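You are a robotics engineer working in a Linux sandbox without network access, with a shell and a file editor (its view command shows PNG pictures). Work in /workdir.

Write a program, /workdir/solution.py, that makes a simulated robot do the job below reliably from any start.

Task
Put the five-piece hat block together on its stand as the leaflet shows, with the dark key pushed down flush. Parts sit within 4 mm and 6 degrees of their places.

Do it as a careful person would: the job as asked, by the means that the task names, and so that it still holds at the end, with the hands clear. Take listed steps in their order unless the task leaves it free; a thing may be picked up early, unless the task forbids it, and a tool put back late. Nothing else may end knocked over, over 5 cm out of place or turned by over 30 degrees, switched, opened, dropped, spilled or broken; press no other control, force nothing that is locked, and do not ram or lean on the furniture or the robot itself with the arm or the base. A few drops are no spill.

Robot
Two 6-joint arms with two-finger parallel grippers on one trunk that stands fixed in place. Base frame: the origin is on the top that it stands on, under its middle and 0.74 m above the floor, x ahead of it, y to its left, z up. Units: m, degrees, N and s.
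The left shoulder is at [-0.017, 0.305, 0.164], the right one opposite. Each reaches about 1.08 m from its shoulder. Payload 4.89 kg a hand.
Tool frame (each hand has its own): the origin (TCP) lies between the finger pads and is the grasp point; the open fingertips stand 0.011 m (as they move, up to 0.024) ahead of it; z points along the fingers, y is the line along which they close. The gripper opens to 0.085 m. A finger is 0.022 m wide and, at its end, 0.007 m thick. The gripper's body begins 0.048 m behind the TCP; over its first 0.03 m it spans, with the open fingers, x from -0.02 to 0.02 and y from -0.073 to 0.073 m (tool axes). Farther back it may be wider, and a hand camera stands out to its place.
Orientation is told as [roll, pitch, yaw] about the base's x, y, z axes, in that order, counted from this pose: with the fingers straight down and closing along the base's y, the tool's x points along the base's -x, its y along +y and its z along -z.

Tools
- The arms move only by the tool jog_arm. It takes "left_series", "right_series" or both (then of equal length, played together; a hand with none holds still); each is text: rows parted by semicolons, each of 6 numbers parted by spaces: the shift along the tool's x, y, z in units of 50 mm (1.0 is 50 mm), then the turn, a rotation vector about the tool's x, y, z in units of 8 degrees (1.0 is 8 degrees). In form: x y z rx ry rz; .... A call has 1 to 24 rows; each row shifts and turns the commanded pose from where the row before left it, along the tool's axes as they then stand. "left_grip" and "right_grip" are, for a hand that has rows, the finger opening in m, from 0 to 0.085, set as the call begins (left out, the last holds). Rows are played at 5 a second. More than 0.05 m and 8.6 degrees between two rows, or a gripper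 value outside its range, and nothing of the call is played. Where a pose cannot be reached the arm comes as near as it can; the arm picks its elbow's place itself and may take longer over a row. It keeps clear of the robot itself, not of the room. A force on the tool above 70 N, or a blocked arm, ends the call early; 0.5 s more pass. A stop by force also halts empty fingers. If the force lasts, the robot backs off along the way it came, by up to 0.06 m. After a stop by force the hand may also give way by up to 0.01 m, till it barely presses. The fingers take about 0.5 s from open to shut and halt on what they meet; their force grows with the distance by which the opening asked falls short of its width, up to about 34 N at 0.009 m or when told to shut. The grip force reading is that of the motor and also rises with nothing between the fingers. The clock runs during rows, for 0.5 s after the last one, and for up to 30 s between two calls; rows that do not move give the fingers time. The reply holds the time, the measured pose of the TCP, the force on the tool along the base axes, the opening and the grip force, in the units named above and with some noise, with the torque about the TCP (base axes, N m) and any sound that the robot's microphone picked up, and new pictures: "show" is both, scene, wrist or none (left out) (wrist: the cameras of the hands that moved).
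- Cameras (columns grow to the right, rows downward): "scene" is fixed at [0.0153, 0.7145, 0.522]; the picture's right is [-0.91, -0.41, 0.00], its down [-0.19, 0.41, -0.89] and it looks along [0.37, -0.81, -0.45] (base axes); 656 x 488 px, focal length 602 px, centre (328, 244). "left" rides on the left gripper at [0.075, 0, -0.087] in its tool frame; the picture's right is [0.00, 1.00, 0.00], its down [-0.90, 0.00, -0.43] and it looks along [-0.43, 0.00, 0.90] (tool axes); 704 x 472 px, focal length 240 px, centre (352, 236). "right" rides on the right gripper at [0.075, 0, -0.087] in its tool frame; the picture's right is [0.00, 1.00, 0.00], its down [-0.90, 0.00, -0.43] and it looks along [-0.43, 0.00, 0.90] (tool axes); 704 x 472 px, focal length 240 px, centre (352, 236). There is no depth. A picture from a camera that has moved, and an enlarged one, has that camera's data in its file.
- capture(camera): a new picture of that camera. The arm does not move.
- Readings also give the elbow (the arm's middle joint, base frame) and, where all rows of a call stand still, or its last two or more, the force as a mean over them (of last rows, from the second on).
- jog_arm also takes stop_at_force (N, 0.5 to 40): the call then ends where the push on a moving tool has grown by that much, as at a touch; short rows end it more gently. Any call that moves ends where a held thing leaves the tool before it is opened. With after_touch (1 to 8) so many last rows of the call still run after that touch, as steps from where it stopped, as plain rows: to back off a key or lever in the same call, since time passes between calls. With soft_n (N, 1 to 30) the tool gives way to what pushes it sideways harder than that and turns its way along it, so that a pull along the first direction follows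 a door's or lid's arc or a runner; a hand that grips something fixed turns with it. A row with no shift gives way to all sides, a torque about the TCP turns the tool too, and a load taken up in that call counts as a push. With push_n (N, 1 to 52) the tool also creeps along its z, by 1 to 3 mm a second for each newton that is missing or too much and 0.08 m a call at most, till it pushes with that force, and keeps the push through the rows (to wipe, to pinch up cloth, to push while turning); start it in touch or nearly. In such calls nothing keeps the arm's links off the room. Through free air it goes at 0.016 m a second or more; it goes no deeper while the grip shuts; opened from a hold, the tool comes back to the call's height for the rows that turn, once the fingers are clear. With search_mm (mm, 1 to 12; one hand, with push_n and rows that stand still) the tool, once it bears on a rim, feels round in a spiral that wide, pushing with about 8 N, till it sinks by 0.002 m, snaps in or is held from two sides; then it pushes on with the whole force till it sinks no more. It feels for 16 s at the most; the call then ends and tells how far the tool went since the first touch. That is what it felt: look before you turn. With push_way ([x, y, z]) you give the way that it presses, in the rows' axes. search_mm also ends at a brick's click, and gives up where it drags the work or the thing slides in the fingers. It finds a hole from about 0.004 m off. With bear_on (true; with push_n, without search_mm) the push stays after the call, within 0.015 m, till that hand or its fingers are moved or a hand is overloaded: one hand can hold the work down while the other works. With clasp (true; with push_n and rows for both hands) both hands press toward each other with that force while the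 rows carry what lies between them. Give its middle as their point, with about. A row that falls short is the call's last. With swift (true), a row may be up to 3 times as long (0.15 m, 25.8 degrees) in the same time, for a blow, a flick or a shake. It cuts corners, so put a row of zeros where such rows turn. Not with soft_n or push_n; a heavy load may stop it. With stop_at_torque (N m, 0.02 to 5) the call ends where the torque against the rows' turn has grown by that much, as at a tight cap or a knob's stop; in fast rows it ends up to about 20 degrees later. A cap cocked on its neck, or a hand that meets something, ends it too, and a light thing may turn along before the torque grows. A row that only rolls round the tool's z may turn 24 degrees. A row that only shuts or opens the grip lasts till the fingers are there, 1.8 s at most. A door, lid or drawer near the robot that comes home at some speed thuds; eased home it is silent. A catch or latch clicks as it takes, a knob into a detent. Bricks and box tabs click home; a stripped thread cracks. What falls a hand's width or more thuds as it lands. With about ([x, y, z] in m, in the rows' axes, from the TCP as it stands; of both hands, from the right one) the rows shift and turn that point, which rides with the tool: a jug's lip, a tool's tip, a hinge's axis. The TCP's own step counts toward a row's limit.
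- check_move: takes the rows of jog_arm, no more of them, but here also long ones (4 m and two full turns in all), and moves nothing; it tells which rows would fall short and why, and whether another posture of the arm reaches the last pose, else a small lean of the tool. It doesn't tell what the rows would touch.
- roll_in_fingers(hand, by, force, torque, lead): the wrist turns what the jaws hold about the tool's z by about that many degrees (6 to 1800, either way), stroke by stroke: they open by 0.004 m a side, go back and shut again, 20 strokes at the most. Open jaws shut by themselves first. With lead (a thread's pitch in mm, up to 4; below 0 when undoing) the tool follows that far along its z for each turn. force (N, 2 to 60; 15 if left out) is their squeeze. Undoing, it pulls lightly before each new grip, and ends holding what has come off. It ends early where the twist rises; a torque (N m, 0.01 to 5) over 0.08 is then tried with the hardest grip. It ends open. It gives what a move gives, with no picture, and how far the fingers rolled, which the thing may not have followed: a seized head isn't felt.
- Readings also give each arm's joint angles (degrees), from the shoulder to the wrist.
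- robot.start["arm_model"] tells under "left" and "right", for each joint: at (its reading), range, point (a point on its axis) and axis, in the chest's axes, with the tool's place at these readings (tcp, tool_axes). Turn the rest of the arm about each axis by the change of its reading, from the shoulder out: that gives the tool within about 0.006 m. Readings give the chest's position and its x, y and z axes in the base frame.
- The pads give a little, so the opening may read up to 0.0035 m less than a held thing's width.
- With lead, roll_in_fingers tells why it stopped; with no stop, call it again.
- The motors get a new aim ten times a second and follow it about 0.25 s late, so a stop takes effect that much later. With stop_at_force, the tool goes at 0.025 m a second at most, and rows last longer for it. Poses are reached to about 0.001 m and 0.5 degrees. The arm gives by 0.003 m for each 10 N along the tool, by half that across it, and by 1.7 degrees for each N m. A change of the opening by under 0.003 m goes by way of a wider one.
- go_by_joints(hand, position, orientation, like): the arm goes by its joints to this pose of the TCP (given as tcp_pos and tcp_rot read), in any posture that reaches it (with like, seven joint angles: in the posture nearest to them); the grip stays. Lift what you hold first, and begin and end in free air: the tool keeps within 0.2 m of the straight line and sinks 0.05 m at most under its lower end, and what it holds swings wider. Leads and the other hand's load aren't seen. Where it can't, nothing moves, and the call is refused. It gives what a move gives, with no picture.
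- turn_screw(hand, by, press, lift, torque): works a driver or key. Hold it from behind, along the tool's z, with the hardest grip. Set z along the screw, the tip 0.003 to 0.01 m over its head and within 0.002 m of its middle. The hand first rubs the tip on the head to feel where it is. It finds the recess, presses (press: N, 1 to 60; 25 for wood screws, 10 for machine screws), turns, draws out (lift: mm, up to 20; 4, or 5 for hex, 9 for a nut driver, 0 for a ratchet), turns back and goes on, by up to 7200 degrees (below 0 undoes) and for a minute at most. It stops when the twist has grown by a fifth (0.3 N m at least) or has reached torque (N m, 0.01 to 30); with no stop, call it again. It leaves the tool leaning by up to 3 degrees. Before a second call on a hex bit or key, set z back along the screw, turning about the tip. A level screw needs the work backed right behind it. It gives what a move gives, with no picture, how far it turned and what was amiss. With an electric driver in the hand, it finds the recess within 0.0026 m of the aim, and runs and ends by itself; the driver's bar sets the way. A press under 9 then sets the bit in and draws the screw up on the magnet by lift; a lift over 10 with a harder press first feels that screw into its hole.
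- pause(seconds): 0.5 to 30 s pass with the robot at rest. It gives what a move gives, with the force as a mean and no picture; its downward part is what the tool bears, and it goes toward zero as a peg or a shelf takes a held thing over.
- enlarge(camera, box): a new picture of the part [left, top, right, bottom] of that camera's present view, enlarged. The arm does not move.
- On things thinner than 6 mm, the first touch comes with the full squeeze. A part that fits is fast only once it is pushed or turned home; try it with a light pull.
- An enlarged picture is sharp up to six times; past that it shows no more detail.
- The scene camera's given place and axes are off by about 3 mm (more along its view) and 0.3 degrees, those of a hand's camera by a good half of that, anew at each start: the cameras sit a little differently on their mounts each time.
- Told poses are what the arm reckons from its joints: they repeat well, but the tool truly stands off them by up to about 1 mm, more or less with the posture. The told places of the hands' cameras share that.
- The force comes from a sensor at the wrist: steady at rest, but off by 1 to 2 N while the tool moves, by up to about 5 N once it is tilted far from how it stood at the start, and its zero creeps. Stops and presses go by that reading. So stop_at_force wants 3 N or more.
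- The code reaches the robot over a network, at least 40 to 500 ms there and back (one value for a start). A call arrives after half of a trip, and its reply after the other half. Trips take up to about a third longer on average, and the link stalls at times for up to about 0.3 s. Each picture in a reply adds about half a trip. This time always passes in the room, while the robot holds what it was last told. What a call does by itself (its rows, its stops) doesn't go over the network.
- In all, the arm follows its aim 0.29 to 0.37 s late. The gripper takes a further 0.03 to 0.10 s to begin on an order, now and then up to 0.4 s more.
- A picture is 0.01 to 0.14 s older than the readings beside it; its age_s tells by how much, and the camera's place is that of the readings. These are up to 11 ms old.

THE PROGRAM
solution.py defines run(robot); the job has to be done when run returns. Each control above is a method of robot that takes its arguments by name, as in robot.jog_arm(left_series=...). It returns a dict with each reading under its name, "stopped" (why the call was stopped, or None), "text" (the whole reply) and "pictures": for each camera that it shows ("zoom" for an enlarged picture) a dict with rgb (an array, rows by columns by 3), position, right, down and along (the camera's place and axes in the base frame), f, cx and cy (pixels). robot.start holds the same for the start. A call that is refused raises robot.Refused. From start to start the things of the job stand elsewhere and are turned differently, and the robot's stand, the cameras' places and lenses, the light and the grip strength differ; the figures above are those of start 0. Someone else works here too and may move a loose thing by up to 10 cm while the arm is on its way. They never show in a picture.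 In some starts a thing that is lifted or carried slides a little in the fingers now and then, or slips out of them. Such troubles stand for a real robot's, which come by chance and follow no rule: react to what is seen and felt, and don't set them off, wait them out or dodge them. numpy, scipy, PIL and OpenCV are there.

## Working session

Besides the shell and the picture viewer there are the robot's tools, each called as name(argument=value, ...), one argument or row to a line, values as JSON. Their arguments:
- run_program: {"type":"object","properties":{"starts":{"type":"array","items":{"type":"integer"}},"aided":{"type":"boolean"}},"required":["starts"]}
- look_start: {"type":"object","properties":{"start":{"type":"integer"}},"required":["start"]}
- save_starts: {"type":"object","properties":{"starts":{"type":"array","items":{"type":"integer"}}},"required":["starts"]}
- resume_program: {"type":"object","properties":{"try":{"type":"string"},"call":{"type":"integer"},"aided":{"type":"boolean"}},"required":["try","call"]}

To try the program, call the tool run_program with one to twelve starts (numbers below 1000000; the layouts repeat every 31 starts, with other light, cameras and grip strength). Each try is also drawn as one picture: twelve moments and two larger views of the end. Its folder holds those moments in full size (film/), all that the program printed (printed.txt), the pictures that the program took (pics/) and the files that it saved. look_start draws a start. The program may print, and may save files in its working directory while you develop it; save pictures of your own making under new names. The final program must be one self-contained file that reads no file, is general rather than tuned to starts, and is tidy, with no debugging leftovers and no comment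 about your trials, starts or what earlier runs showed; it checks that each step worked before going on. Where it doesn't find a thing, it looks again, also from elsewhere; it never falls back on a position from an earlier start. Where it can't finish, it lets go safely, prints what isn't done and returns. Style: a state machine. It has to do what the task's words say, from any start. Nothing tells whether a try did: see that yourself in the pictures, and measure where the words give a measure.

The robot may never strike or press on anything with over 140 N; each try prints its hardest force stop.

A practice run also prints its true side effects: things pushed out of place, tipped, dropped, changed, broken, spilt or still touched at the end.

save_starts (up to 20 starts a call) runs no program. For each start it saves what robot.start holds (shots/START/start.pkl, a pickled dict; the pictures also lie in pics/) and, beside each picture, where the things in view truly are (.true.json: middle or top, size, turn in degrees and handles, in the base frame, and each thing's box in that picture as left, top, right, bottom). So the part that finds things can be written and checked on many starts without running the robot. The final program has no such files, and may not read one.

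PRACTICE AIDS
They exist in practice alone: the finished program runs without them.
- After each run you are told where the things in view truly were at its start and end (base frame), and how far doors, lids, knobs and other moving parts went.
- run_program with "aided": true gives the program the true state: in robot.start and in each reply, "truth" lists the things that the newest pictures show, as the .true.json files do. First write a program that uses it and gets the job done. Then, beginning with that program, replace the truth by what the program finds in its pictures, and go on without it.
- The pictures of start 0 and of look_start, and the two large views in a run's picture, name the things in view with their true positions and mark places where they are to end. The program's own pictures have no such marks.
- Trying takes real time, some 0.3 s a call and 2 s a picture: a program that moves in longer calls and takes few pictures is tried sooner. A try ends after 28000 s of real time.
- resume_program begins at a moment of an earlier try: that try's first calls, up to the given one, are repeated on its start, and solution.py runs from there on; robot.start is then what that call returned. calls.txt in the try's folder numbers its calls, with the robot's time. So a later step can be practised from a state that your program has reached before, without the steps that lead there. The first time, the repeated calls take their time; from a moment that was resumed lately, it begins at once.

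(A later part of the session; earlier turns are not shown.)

```bash
cd /workdir && cat src/f_cell.py
```

```text
# ---------------------------------------------------------------------------------------------
# Moving
# ---------------------------------------------------------------------------------------------

# The joint angles of an arm that waits, folded up high.
OWN_SIDE, TURNED_BACK = (-45, 0, 30, 30, 90, 0), (80, -15, 50, 35, 90, 0)


class Setback(Exception):
    """A step did not work. The state machine goes on from what it then sees."""


class Arm:
    """One arm's latest readings, what it holds, and its calls to the robot."""

    def __init__(self, robot, hand):
        self.robot, self.hand, self.model = robot, hand, Kinematics(hand)
        self.focal = robot.start["pictures"][hand]["f"]
        self.load = None        # the part in the fingers
        self.grasp = None       # its pose in the tool frame
        self.read(robot.start)

    def read(self, reply):
        self.pose = pose_of(reply[f"{self.hand}_tcp_pos"]) @ turn("xyz", *reply[f"{self.hand}_tcp_rot"]) @ FINGERS_DOWN
        self.joints = np.delete(np.array(reply[f"{self.hand}_joint angles"], float), 2)
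        self.width = float(np.clip(reply[f"{self.hand}_width"], 0, WIDE_OPEN))
        self.force = np.array(reply[f"{self.hand}_contact_force"], float)
        if self.load:
            self.load.pose = self.pose @ self.grasp

    def balls(self, bulky=False):
        links = [part[0] for part in self.model.body(self.joints, bulky)]
        return np.vstack([*links, carried_balls(self.pose, hand_balls(self.width))[0]])

    @contextmanager
    def supposed_at(self, joints):
        """For the time being, think of the arm as being at these joint angles."""
        real = self.joints, self.pose
        self.joints, self.pose = joints, self.model.tool(joints)[0]
        try:
            yield
        finally:
            self.joints, self.pose = real

    def rows_to(self, poses):
        steps = [inverse(a) @ b for a, b in zip([self.pose, *poses], poses)]
        rows = [np.r_[step[:3, 3] / 0.05, Rotation.from_matrix(step[:3, :3]).as_rotvec(degrees=True) / 8] for step in steps]
        return "; ".join(" ".join(f"{value:.5f}" for value in row) for row in rows)

    def play(self, poses, grip=None, **options):
        """Go through the poses, one a row. Returns why the robot stopped early, if it did."""
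        if grip is not None:
            options[f"{self.hand}_grip"] = float(np.clip(grip, 0, WIDE_OPEN))
        for first in range(0, len(poses), 24):
            reply = self.robot.jog_arm(**{f"{self.hand}_series": self.rows_to(poses[first:first + 24])}, **options)
            self.read(reply)
            if reply["stopped"]:
                return reply["stopped"]
            distance, angle = gap(self.pose, poses[first:first + 24][-1])
            if "push_n" not in options and (distance > 0.012 or angle > 3):
                return "the arm fell short"
        return None

    def line(self, goal, step=0.02, **options):
        distance, angle = gap(self.pose, goal)
        return self.play(straight(self.pose, goal, int(max(distance / step, angle / 4)) + 1), **options)

    def rest(self, rows=2, **options):
        return self.play([self.pose] * rows, **options)

    def settle(self, goal):
        """Take out the last fraction of a millimetre."""
        for _ in range(3):
            distance, angle = gap(self.pose, goal)
            if distance < 0.25 * MM and angle < 0.15:
                return
            if self.line(goal, step=0.005):
                raise Setback(f"the {self.hand} arm could not get to its pose")

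    def travel(self, route):
        """Follow a list of joint waypoints, easing in and out of each leg."""
        pace = 0.6 if self.load else 1.0
        for start, end in zip(route, route[1:]):
            poses = self.model.tool(np.linspace(start, end, 25))
            distance, angle = np.max([gap(a, b) for a, b in zip(poses, poses[1:])], 0) * 24
            rows = int(max(distance / 0.038, angle / 6, np.abs(end - start).max() / 8) / pace) + 3
            speed = np.minimum(np.minimum(np.arange(1, rows + 1), np.arange(rows, 0, -1)), 3)
            stopped = self.play(list(self.model.tool(start + np.outer(np.cumsum(speed) / speed.sum(), end - start))))
            if stopped:
                raise Setback(f"the {self.hand} arm was stopped on its way: {stopped}")


class Cell:
    """Both arms and the things on the table: plans motions that keep clear, and takes pictures."""

    def __init__(self, robot):
        self.robot = robot
        self.arms = [Arm(robot, hand) for hand in HANDS]
        self.things = []
        self.ceiling = 0.28     # the height below which unknown things may stand
        self.random = np.random.default_rng(0)

    def other(self, arm):
        return self.arms[self.arms[0] is arm]

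    def is_free(self, arm, joints, slack=0.015, width=None, holding=None, touching=(), resting_on=None):
        """Whether the arm keeps clear of everything at these rows of joint angles.

        slack: the distance kept by hand and load; holding: (part, grasp) in place of the present
        load; touching: parts that the hand may touch; resting_on: things that the load may touch,
        in which case it may touch the table too and keeps no distance from the rest.
        """
        joints = np.atleast_2d(joints)
        if not arm.model.allows(joints).all():
            return False
        part, grasp = holding or (arm.load, arm.grasp)
        tools = arm.model.tool(joints)
        _, upper, outer = arm.model.body(joints)
        bulk = np.concatenate(arm.model.body(joints, bulky=True), 1)
        hand = carried_balls(tools, hand_balls(arm.width if width is None else width))
        load = carried_balls(tools @ grasp, np.pad(part.shape.skin, ((0, 0), (0, 1)))) if part else hand[:, :0]
        links, ends, skin = bulk.reshape(-1, 4), hand.reshape(-1, 4), load.reshape(-1, 4)
        if resting_on is None:
            ends = np.vstack([ends, skin])
        if lowest_of(ends) < self.ceiling + slack or lowest_of(outer) < self.ceiling + 0.025:
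            return False
        for thing in self.things:
            if thing is part or thing.pose is None:
                continue
            if thing not in touching and thing.distance(ends[:, :3], ends[:, 3], slack) < slack:
                return False
            if resting_on is not None and thing not in resting_on and thing.distance(skin[:, :3], within=0) < -0.002:
                return False
            nearest = thing.distance(links[:, :3], links[:, 3], 0.006)
            if nearest < 0.006 and nearest < self.shoulder_gap(arm, thing):
                return False

        other = self.other(arm).balls(bulky=True)
        fixed, spare = np.vstack([MAST, other]), np.clip(slack - 0.004, 0.003, 0.011)
        if ball_gap(np.concatenate([upper, outer], 1).reshape(-1, 4), MAST) < spare or ball_gap(links, other) < spare:
            return False
        if ball_gap(ends, fixed) < spare + 0.005 or (part and ball_gap(skin, fixed) < 0):
            return False
        front = np.concatenate([hand, load], 1)
        return all(ball_gap(front[k], bulk[k, :TRUNK_BALLS]) > spare
                   and ball_gap(outer[k, -8:], np.vstack([bulk[k, :TRUNK_BALLS - 3], upper[k]])) > 0.012
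                   and ball_gap(front[k], np.vstack([upper[k], outer[k, :9]])) > 0.012 for k in range(0, len(joints), 2))

    @staticmethod
    def shoulder_gap(arm, thing):
        """How near the shoulder is to a thing now; it may always stay that near."""
        root, upper, _ = arm.model.body(arm.joints, bulky=True)
        balls = np.vstack([root[0], upper[0, :2]])
        return thing.distance(balls[:, :3], balls[:, 3], 0.01) - 0.3 * MM

    def line_is_free(self, arm, start, end, **how):
        distance, angle = gap(start, end)
        joints = arm.model.joints([start, *straight(start, end, int(max(distance / 0.01, angle / 3)) + 1)])
        return np.abs(np.diff(joints, axis=0)).max() < 15 and self.is_free(arm, joints, **how)

    def leg_is_free(self, arm, start, end, **how):
        if not np.isfinite([start, end]).all():
            return False
        steps = int(max(gap(*arm.model.tool([start, end]))[0] / 0.012, np.abs(end - start).max() / 3)) + 2
        rows = np.linspace(start, end, steps)
        return self.is_free(arm, rows[::-5], **how) and self.is_free(arm, rows, **how)

    def backed_off(self, arm, pose, way, distances, **how):
        """The nearest of some poses along a line at which the arm is in free air, or None."""
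        for distance in distances:
            if self.is_free(arm, arm.model.joints(pose_of(way * distance) @ pose), **how):
                return pose_of(way * distance) @ pose
        return None

    def route(self, arm, goal, start=None, **how):
        """Joint waypoints that lead to the goal without touching anything, or None."""
        start = arm.joints if start is None else start
        ends = arm.model.tool([start, goal])
        if not self.is_free(arm, goal, **how) or self.base_turn(arm, start[0], goal[0]) != goal[0]:
            return None
        lowest = 0 if arm.load or "holding" in how else 0.2
        ways = [[start, goal]] if ends[:, 2, 3].min() >= lowest else []
        for height in max(lowest, ends[:, 2, 3].max()) + np.array([0, 0.03, 0.06, 0.1, 0.16, 0.25]):
            raised = arm.model.joints([shift(z=height - end[2, 3]) @ end for end in ends])
            ways.append([start, *raised, goal])
        for way in ways:
            way = [start] + [b for a, b in zip(way, way[1:]) if not np.abs(b - a).max() < 0.05]
            if all(self.leg_is_free(arm, a, b, **how) for a, b in zip(way, way[1:])):
                return way
        return self.detour(arm, start, goal, **how) if self.is_free(arm, start, **how) else None

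    def detour(self, arm, start, goal, **how):
        """A route found by growing a tree of free legs from either end till the two meet, or None."""
        trees = [[start]], [[goal]]
        for k in range(80):
            own, opposite = trees[k % 2], trees[1 - k % 2]
            target = start + (goal - start) * self.random.random() + self.random.normal((0, -8, -10, -10, 0, 0), (12, 20, 25, 25, 15, 20))
            branch = min(own, key=lambda branch: np.linalg.norm(branch[-1] - target))
            tip = branch[-1] + (target - branch[-1]) * min(1, self.random.uniform(10, 60) / np.abs(target - branch[-1]).max())
            if self.leg_is_free(arm, branch[-1], tip, **how):
                own.append([*branch, tip])
                meeting = min(opposite, key=lambda branch: np.linalg.norm(branch[-1] - tip))
                if self.leg_is_free(arm, tip, meeting[-1], **how):
                    return self.shortened(arm, (own[-1] + meeting[::-1])[::-1 if k % 2 else 1], **how)
        return None

    def shortened(self, arm, way, **how):
        """The route without the waypoints that it can do without."""
        for k in range(len(way) - 1, 1, -1):
            if self.leg_is_free(arm, way[0], way[k], **how):
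                return [way[0], *self.shortened(arm, way[k:], **how)]
        return way if len(way) < 3 else [way[0], *self.shortened(arm, way[1:], **how)]

    def go(self, arm, pose):
        """Travel to a pose in free air, with less room to spare only where it has to be."""
        for slack in (0.015, 0.008, 0.003):
            route = self.route(arm, arm.model.joints(pose)[0], slack=slack)
            if route:
                return arm.travel(route)
        raise Setback(f"the {arm.hand} arm has no free way")

    def base_turn(self, arm, start, goal):
        """The angle nearest to the goal to which the first joint can turn before the shoulder meets something."""
        turning = np.linspace([start, 0, 0, 0, 0, 0], [goal, 0, 0, 0, 0, 0], int(abs(goal - start)) + 2)
        shoulder = arm.model.body(turning, bulky=True)[1][:, :1]
        for thing in self.things:
            if thing.pose is not None and thing.distance(shoulder[:, 0, :3], shoulder[:, 0, 3]) < 0.006:
                least = min(0.006, self.shoulder_gap(arm, thing))
                free = [thing.distance(ball[:, :3], ball[:, 3]) > least for ball in shoulder[:len(turning)]]
                turning = turning[:max(1, [*free, False].index(False))]
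        return turning[-1, 0]

    def berth(self, arm, posture=OWN_SIDE):
        """The waiting posture, with the first joint turned as far toward it as there is room."""
        base = arm.joints[0]
        beyond = 3 * np.sign(posture[0] - base)
        turned = self.base_turn(arm, base, posture[0] + beyond) - beyond
        return np.array([np.clip(turned, *sorted((base, posture[0]))), *posture[1:]], float)

    def park(self, arm, berth=None):
        """Take the arm to a berth; the other arm makes way if it has to."""
        berth = self.berth(arm) if berth is None else berth
        for mover, goal in ((arm, berth), (self.other(arm), self.berth(self.other(arm))), (arm, berth)):
            if np.abs(arm.joints - berth).max() < 2:
                return
            route = self.route(mover, goal, slack=0.008) or self.route(mover, goal, slack=0.002)
            if route:
                mover.travel(route)

    def robot_balls(self, without_camera_of=None):
        return np.vstack([MAST, *(arm.balls()[:-2 if arm is without_camera_of else None] for arm in self.arms)])

    def picture(self, arm, around=None):
        """A view from the arm's camera: the whole picture, or an enlargement round some points."""
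        balls = self.robot_balls(arm)
        if around is None:
            return View(self.robot.capture(camera=arm.hand)["pictures"][arm.hand], balls)
        local = apply(inverse(arm.pose @ CAMERA), around)
        pixels = (HAND_PICTURE / 2 + arm.focal * local[:, :2] / local[:, 2:].clip(0.02)).clip(0, HAND_PICTURE)
        half = np.array([4 / 3, 1]) * max(45, (np.ptp(pixels, axis=0) / 2 * (3 / 4, 1)).max() + 8)
        half = np.minimum(half, HAND_PICTURE / 2)
        middle = ((pixels.min(0) + pixels.max(0)) / 2).clip(half, HAND_PICTURE - half)
        box = [int(value) for value in (*(middle - half), *(middle + half))]
        return View(self.robot.enlarge(camera=arm.hand, box=box)["pictures"]["zoom"], balls)

    def viewpoint(self, arm, spots, distance, earlier, keep_base=False):
        """A route to where the arm's camera sees the spots well and from a new side, and its merit."""
        count = 6000 if keep_base else 1200
        dip, bearing, roll = np.radians(self.random.uniform((35, 0, 0), (90, 360, 360), (count, 3))).T
        forward = -np.stack([np.cos(dip) * np.cos(bearing), np.cos(dip) * np.sin(bearing), np.sin(dip)], 1)
        right = unit(np.cross(forward, np.stack([np.cos(roll), np.sin(roll), 0 * roll], 1)))
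        cameras = np.tile(np.eye(4), (count, 1, 1))
        eyes = spots[self.random.integers(len(spots), size=count)] - forward * distance * self.random.uniform(0.9, 1.4, (count, 1))
        cameras[:, :3] = np.stack([right, np.cross(forward, right), forward, eyes], 2)
        joints = arm.model.joints(cameras @ turn("x", -16) @ inverse(CAMERA))
        joints = joints[arm.model.allows(joints)]
        if keep_base:
            joints = joints[(np.abs(joints[:, 0] - arm.joints[0]) < 8) & (np.abs(joints[:, 1]) < 42)]
            joints[:, 0] = arm.joints[0]
        tools = arm.model.tool(joints)
        joints = joints[tools[:, 2, 2] < -0.55]
        cameras = arm.model.tool(joints) @ CAMERA

        offsets = spots - cameras[:, None, :3, 3]
        local, rays = offsets @ cameras[:, :3, :3], unit(offsets)
        depth = local[..., 2]
        merit = ((np.abs(local[..., 0]) < 1.2 * depth) & (local[..., 1] > -0.85 * depth) & (local[..., 1] < 0.08 * depth)) * 1.0
        merit *= np.minimum(1, distance / np.linalg.norm(offsets, axis=2)) ** 2 * (-rays[..., 2] / 0.8).clip(0, 1)
        for view in earlier:
            apart = np.degrees(np.arccos(dot(rays, unit(spots - view.eye)).clip(-1, 1)))
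            worth = view.shows(spots) * np.minimum(1, distance / np.linalg.norm(spots - view.eye, axis=1)) ** 2
            merit *= 1 - worth * (1 - 0.65 * np.minimum(1, apart / 45))
        effort = 1 + np.abs(joints - arm.joints) @ (2, 1, 1, 1, 1, 0.7) / 900
        ranked = []
        for k in np.argsort(-merit.sum(1) / effort)[:250]:
            if len(ranked) < 25 and self.is_free(arm, joints[k], slack=0.03):
                eye = cameras[k, :3, 3]
                balls = np.vstack([MAST, self.other(arm).balls(), *(part[0] for part in arm.model.body(joints[k])[:2])])
                along = (rays[k] @ (balls[:, :3] - eye).T).clip(0, np.linalg.norm(offsets[k], axis=1)[:, None])
                hidden = (np.linalg.norm(eye + along[..., None] * rays[k][:, None] - balls[:, :3], axis=2) < balls[:, 3]).any(1)
                for thing in self.things:
                    if thing.pose is not None and thing.distance(spots) > 0:
                        hidden |= thing.hides(spots, eye)
                ranked.append((-merit[k, ~hidden].sum() / effort[k], k))
        for worth, k in sorted(ranked):
            route = self.route(arm, joints[k]) if worth < 0 else None
            if route:
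                return route, -worth
        return None, 0
```

```bash
cd /workdir && cat src/g_plan.py
```

```text
# ---------------------------------------------------------------------------------------------
# Choosing how to take a part and put it down
# ---------------------------------------------------------------------------------------------

# Where the fingers may pinch: (point in mm, heading of the tool, thickness in mm, cost).
PINCHES = {
    PEG: [((0, 0, z), heading, 16, cost) for z, cost in ((41, 0), (37, 1), (30, 0), (24, 0), (18, 0))
          for heading in range(0, 360, 30 if z > 30 else 90)],
    COLLAR: [((101 * np.cos(a), 87 * np.sin(a), 18), np.degrees(np.arctan2(101 * np.sin(a), 87 * np.cos(a))) + side, 12,
              0.5 * abs(np.cos(a))) for a in np.radians(range(0, 360, 30)) for side in (90, -90)],
    SHORT: [(point, heading + side, thickness, cost) for side in (0, 180) for point, heading, thickness, cost in (
        ((58, 0, 80), 0, 43, 0), ((59, 0, 62), 0, 43, 0.5), ((61.5, 0, 78), 90, 59, 3.5), ((62.5, 0, 56), 90, 61, 3))],
    LONG: [((x, 50, 77), side, 56, abs(x) / 4) for side in (0, 180) for x in (0, -16, 16)],
    KEY: [((0, 0, z), heading + side, thickness, cost + extra) for side in (0, 180) for z, cost in ((84, 0), (58, 0.5))
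          for heading, thickness, extra in ((90, 63, 0), (0, 54, 3))],
}
LEANS = {PEG: (*range(-70, 71, 10), -90, 90), COLLAR: (0,), LONG: range(-40, 41, 10),
         SHORT: range(-110, 111, 10), KEY: range(-110, 111, 10)}
LIFTS = [UP] + [unit(turn("z", heading)[:3, 0] + slope * UP) for slope in (1.2, 0.4) for heading in range(0, 360, 45)]

# The way into a seat, as offsets (mm) in the seat's frame: it begins in free air, the part is
# aimed at the second point, and it is lowered by touch from the last.
ENTRIES = {
    PEG: [(0, 0, 59), (0, 0, 32), (0, 0, 27)],
    COLLAR: [(0, 0, 50), (0, 0, 16), (0, 0, 9)],
    SHORT: [(-5, 0, 50), (-5, 0, 26), (-4, 0, 3), (0.3, 0, 3)],
    LONG: [(0, 25, 50), (0, 8, 26), (0, 0.4, 21)],
    KEY: [(0, 0, 140), (0, 0, 118), (0, 0, 113)],
}
SET_DOWN = (50, 16, 10)
LET_GO_ABOVE = {KEY: 0.04}              # the fingers cannot follow it all the way
DEEP_ENOUGH = {PEG: 0.012, KEY: 0.08}   # from this height above its seat it cannot go astray


@dataclass(eq=False)
class Transfer:
    """How one arm takes a part to a seat on the stand, or with no seat to a free spot."""
    arm: Arm
    part: Part
    twin: np.ndarray
    grasp: np.ndarray           # the part's pose in the tool frame
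    thickness: float
    goal: np.ndarray
    seat: np.ndarray
    cost: float
    opening: float = None
    hover: np.ndarray = None
    lifted: np.ndarray = None
    origin: np.ndarray = None
    berth: np.ndarray = None    # where the other arm waits

    @property
    def pick(self):
        return self.part.pose @ self.twin @ inverse(self.grasp)

    def entry(self, grasp):
        """The tool's poses on the way in."""
        if self.seat is None:
            return [shift(z=height * MM) @ self.goal @ inverse(grasp) for height in SET_DOWN]
        return [self.goal @ pose_of(np.array(offset) * MM) @ inverse(grasp) for offset in ENTRIES[self.part.shape]]


def steepness(tools):
    """How far the fingers are from pointing straight down."""
    return np.degrees(np.arccos(-tools[..., 2, 2].clip(-1, 1)))


def transfers(arm, part, goals):
    """All ways to take the part to one of the goals (pose, seat), the easiest first."""
    shape, options = part.shape, []
    if shape is PEG:    # it is round: roll its frame so that the y axis is level
        part.pose = part.pose @ turn("z", np.degrees(np.arctan2(part.pose[2, 1], part.pose[2, 0])))
    for twin, (point, heading, thickness, cost), lean, beyond in itertools.product(
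            shape.twins, PINCHES[shape], LEANS[shape], (8, 3, 0)):
        if beyond < 8 and not (shape is PEG and lean):
            continue
        tool = pose_of(np.array(point) * MM) @ turn("z", heading) @ FINGERS_DOWN @ turn("y", lean)
        grasp = inverse(tool @ shift(z=beyond * MM - fingertip(thickness * MM)))
        pick = part.pose @ twin @ inverse(grasp)
        if steepness(pick) > 76 or abs(pick[2, 1]) > 0.35:
            continue
        fit_for_seat = point[2] > 30 if shape is PEG else abs(lean) <= 30 and point[2] > shape.height / MM - 35
        for goal, seat in goals:
            steep = max(steepness(pick), steepness(goal @ inverse(grasp)))
            if steep < 76 and (seat is None or fit_for_seat):
                effort = cost + steep / 10 + (8 - beyond) / 3 + 8 * abs(pick[2, 1]) * (shape is PEG)
                options.append(Transfer(arm, part, twin, grasp, thickness * MM, goal, seat, effort))
    if not options:
        return []
    picks = arm.model.joints([option.pick for option in options])
    places = arm.model.joints([option.goal @ inverse(option.grasp) for option in options])
    margin = np.min([picks - JOINT_LOW, JOINT_HIGH - picks, places - JOINT_LOW, JOINT_HIGH - places], (0, 2))
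    for option, pick, place, spare in zip(options, picks, places, margin):
        option.cost += np.abs(pick - place).max() / 100 + np.abs(pick - arm.joints).max() / 400 + max(0, 15 - spare) / 8
    return sorted((option for option, spare in zip(options, margin) if spare > 2), key=lambda option: option.cost)


def way_up(cell, arm, pose, part, grasp, width, slack):
    """The pose in free air to which the hand can draw a part that it has just gripped, or None."""
    loaded = {"width": width, "holding": (part, grasp)}
    skin = apply(pose @ grasp, part.shape.skin)
    beneath = [thing for thing in cell.things if thing is not part and thing.pose is not None and thing.distance(skin) < 0.004]
    for way in LIFTS:
        lifted = cell.backed_off(arm, pose, way, (0.045, 0.08, 0.13, 0.17), slack=slack + 0.004, **loaded)
        if lifted is not None and cell.line_is_free(arm, pose, lifted, slack=0, resting_on=beneath if way is UP else (), **loaded):
            return lifted
    return None


def can_take(cell, option, slack):
    """Whether the hand gets to the part, round it and away with it; if so, notes how."""
    arm, part, pick = option.arm, option.part, option.pick
    near = min(slack, max(part.lowest, 0.0) / 2 + 0.0015) if part.shape is PEG else slack
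    if not cell.is_free(arm, arm.model.joints(pick), slack=near, width=option.thickness, touching=[part]):
        return False
    for spare, slant in itertools.product((0.026, 0.014, 0.009), (0, -35, 35)):
        option.opening = min(WIDE_OPEN, option.thickness + spare)
        hand = carried_balls(pick, hand_balls(option.opening))[0]
        if part.distance(hand[:, :3], hand[:, 3]) < 0.0025:
            continue
        how = {"width": option.opening, "slack": slack}
        option.hover = cell.backed_off(arm, pick, -(pick @ turn("y", slant))[:3, 2], (0.07, 0.1, 0.14, 0.18), **how | {"slack": slack + 0.004})
        if option.hover is not None and cell.line_is_free(arm, option.hover, pick, touching=[part], **how | {"slack": near}):
            option.lifted = way_up(cell, arm, pick, part, option.grasp, option.thickness, slack)
            return option.lifted is not None and bool(cell.route(arm, arm.model.joints(option.hover)[0], **how))
    return False


def can_put(cell, option, grasp):
    """Whether the hand gets the part into its goal and can let go there."""
    arm, part, entry = option.arm, option.part, option.entry(grasp)
    last = option.goal @ inverse(grasp)
    if option.seat is not None:
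        last = shift(z=LET_GO_ABOVE.get(part.shape, 0)) @ last
    fixed = [thing for thing in cell.things if thing.seat is not None or thing.shape in FLAT_ON_TABLE]
    how = {"slack": 0.001, "width": option.thickness + 0.012, "holding": (part, grasp)}
    return (cell.is_free(arm, arm.model.joints(entry[0]), slack=0.01, width=option.thickness, holding=(part, grasp))
            and cell.line_is_free(arm, entry[1], last, resting_on=fixed, **how)
            and cell.line_is_free(arm, entry[0], entry[1], resting_on=fixed, **how)
            and cell.line_is_free(arm, last, last @ shift(z=-0.07), resting_on=cell.things, **how))


def plan_transfer(cell, arm, part, goals, useful=lambda option: True):
    """The easiest transfer that is free from end to end and leads on, or None."""
    options, useless = transfers(arm, part, goals), set()
    for slack in (0.008, 0.003):
        taken, failures = {}, 0
        for option in options:
            if id(option.grasp) not in taken:
                taken[id(option.grasp)] = option if can_take(cell, option, slack) else None
            first = taken[id(option.grasp)]
            if first is None or id(option.goal) in useless or not can_put(cell, option, option.grasp):
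                continue
            option.opening, option.hover, option.lifted = first.opening, first.hover, first.lifted
            lifted, gate = arm.model.joints([option.lifted, option.entry(option.grasp)[0]])
            if cell.route(arm, gate, start=lifted, width=option.thickness, holding=(part, option.grasp), slack=slack):
                if useful(option):
                    return option
                useless.add(id(option.goal))
            failures += 1
            if failures == 10:
                break
    return None


@dataclass(eq=False)
class Tipping:
    """How one arm stands up a long piece that lies on its side, which is too wide to be gripped.

    The fingertips press on its upper side, close to its foot, and roll it over the edge below.
    """
    arm: Arm
    part: Part
    side: int                   # which way round the hand is
    lag: float                  # how far the hand leans toward the crown at first
    opening: float = 0.036
    hover: np.ndarray = None
    berth: np.ndarray = None

    @property
    def sense(self):
        """1 if the piece lies on its flat side, -1 if on its round one."""
        return np.sign(self.part.pose[2, 1])

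    def rolled(self, angle):
        edge = shift(y=0.051 - 0.029 * self.sense)
        return self.part.pose @ edge @ turn("x", -self.sense * angle) @ inverse(edge)

    def tool(self, angle, depth=0.0):
        """The tool's pose when the piece has rolled so far, with the fingertips so deep in its side."""
        x, z = self.side * UP, np.array([0, -self.sense, 0])
        spot = shift(y=0.050 + (0.028 - depth) * self.sense, z=0.009) @ turn("x", self.sense * (self.lag + 0.45 * angle))
        corner = shift(x=0.011 * self.side, z=fingertip(self.opening))
        return self.rolled(angle) @ spot @ pose_of(axes=np.stack([x, np.cross(z, x), z], 1)) @ inverse(corner)


def plan_tipping(cell, arm, part):
    """A way to stand the piece up for which there is room, or None."""
    others = [thing for thing in cell.things if thing is not part and thing.pose is not None and thing.shape.height > BOARD]
    for lag, side in itertools.product((5, 15, 28), (1, -1)):
        tipping = Tipping(arm, part, side, lag)
        if any(thing.distance(apply(tipping.rolled(angle), LONG.skin[LONG.skin[:, 2] < 0.03])) < 0.004
               for thing in others for angle in (60, 90)):
            continue
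        tipping.hover = shift(z=0.06) @ tipping.tool(0)
        path = [tipping.hover, *map(tipping.tool, range(0, 76, 5))]
        path += [path[-1] @ shift(z=-back) for back in (0.03, 0.06, 0.09)]
        joints = arm.model.joints(path)
        if (cell.is_free(arm, joints, slack=0.002, width=tipping.opening, touching=[part]) and np.abs(np.diff(joints, axis=0)).max() < 30
                and cell.route(arm, joints[0], slack=0.008, width=tipping.opening)):
            return tipping
    return None


def lies_flat(part):
    return part.shape is LONG and tilt_of(part.pose) > 60


def levelled(axes):
    """The nearest attitude in which one of the three axes is vertical."""
    most = np.abs(axes[2]).argmax()
    return pose_of(axes=Rotation.align_vectors([UP], [axes[:, most] * np.sign(axes[2, most])])[0].as_matrix() @ axes)


def free_spots(cell, part, attitude, count=30):
    """Goals at which the part could rest in this attitude on a level place, with room all round."""
    others = [thing for thing in cell.things if thing is not part and thing.pose is not None]
    boards = [thing for thing in others if thing.shape in (PIECE_BOARD, COLLAR_BOARD)]
    rest = attitude @ pose_of(-part.shape.centre)
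    rest = shift(z=-apply(rest, part.shape.corners)[:, 2].min()) @ rest
    spots = []
    for x, y, heading in cell.random.uniform((0.12, -0.47, 0), (0.62, 0.47, 360), (900, 3)):
        pose = shift(x, y) @ turn("z", heading) @ rest
        corners = apply(pose, part.shape.corners)
        if np.abs(corners[:, 1]).max() > 0.5 or cdist(np.abs(corners[:, :2]), [np.abs(SHOULDER[:2])]).min() < 0.225:
            continue
        foot = corners[corners[:, 2] < BOARD + 0.002]
        outside = [(np.abs(apply(inverse(board.pose), foot)[:, :2]) - board.shape.corners[:, :2].max(0)).max(1) for board in boards]
        if any(edge.max() > -0.01 and edge.min() < 0.012 for edge in outside):
            continue
        pose = shift(z=BOARD * any(edge.max() < 0 for edge in outside)) @ pose
        skin = apply(pose, part.shape.skin)
        if all(board.shape.solids[-1].distance(apply(inverse(board.pose), skin)).min() > 0.015 for board in boards if board.shape is COLLAR_BOARD):
            room = min(thing.distance(skin, within=0.07) for thing in others if thing not in boards)
            if room > 0.02:
                spots.append((np.linalg.norm(apply(pose, part.shape.centre) - part.centre) / 10 - room, pose))
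    spots.sort(key=lambda spot: spot[0] + cell.random.uniform(0, 0.04))
    return [(pose, None) for _, pose in spots[:count]]


@contextmanager
def supposing(poses):
    """For the time being, think of the parts as being at these poses, or as gone."""
    real = {part: (part.pose, part.seat) for part in poses}
    for part, pose in poses.items():
        part.pose, part.seat = pose, None
    try:
        yield
    finally:
        for part, (pose, seat) in real.items():
            part.pose, part.seat = pose, seat
```

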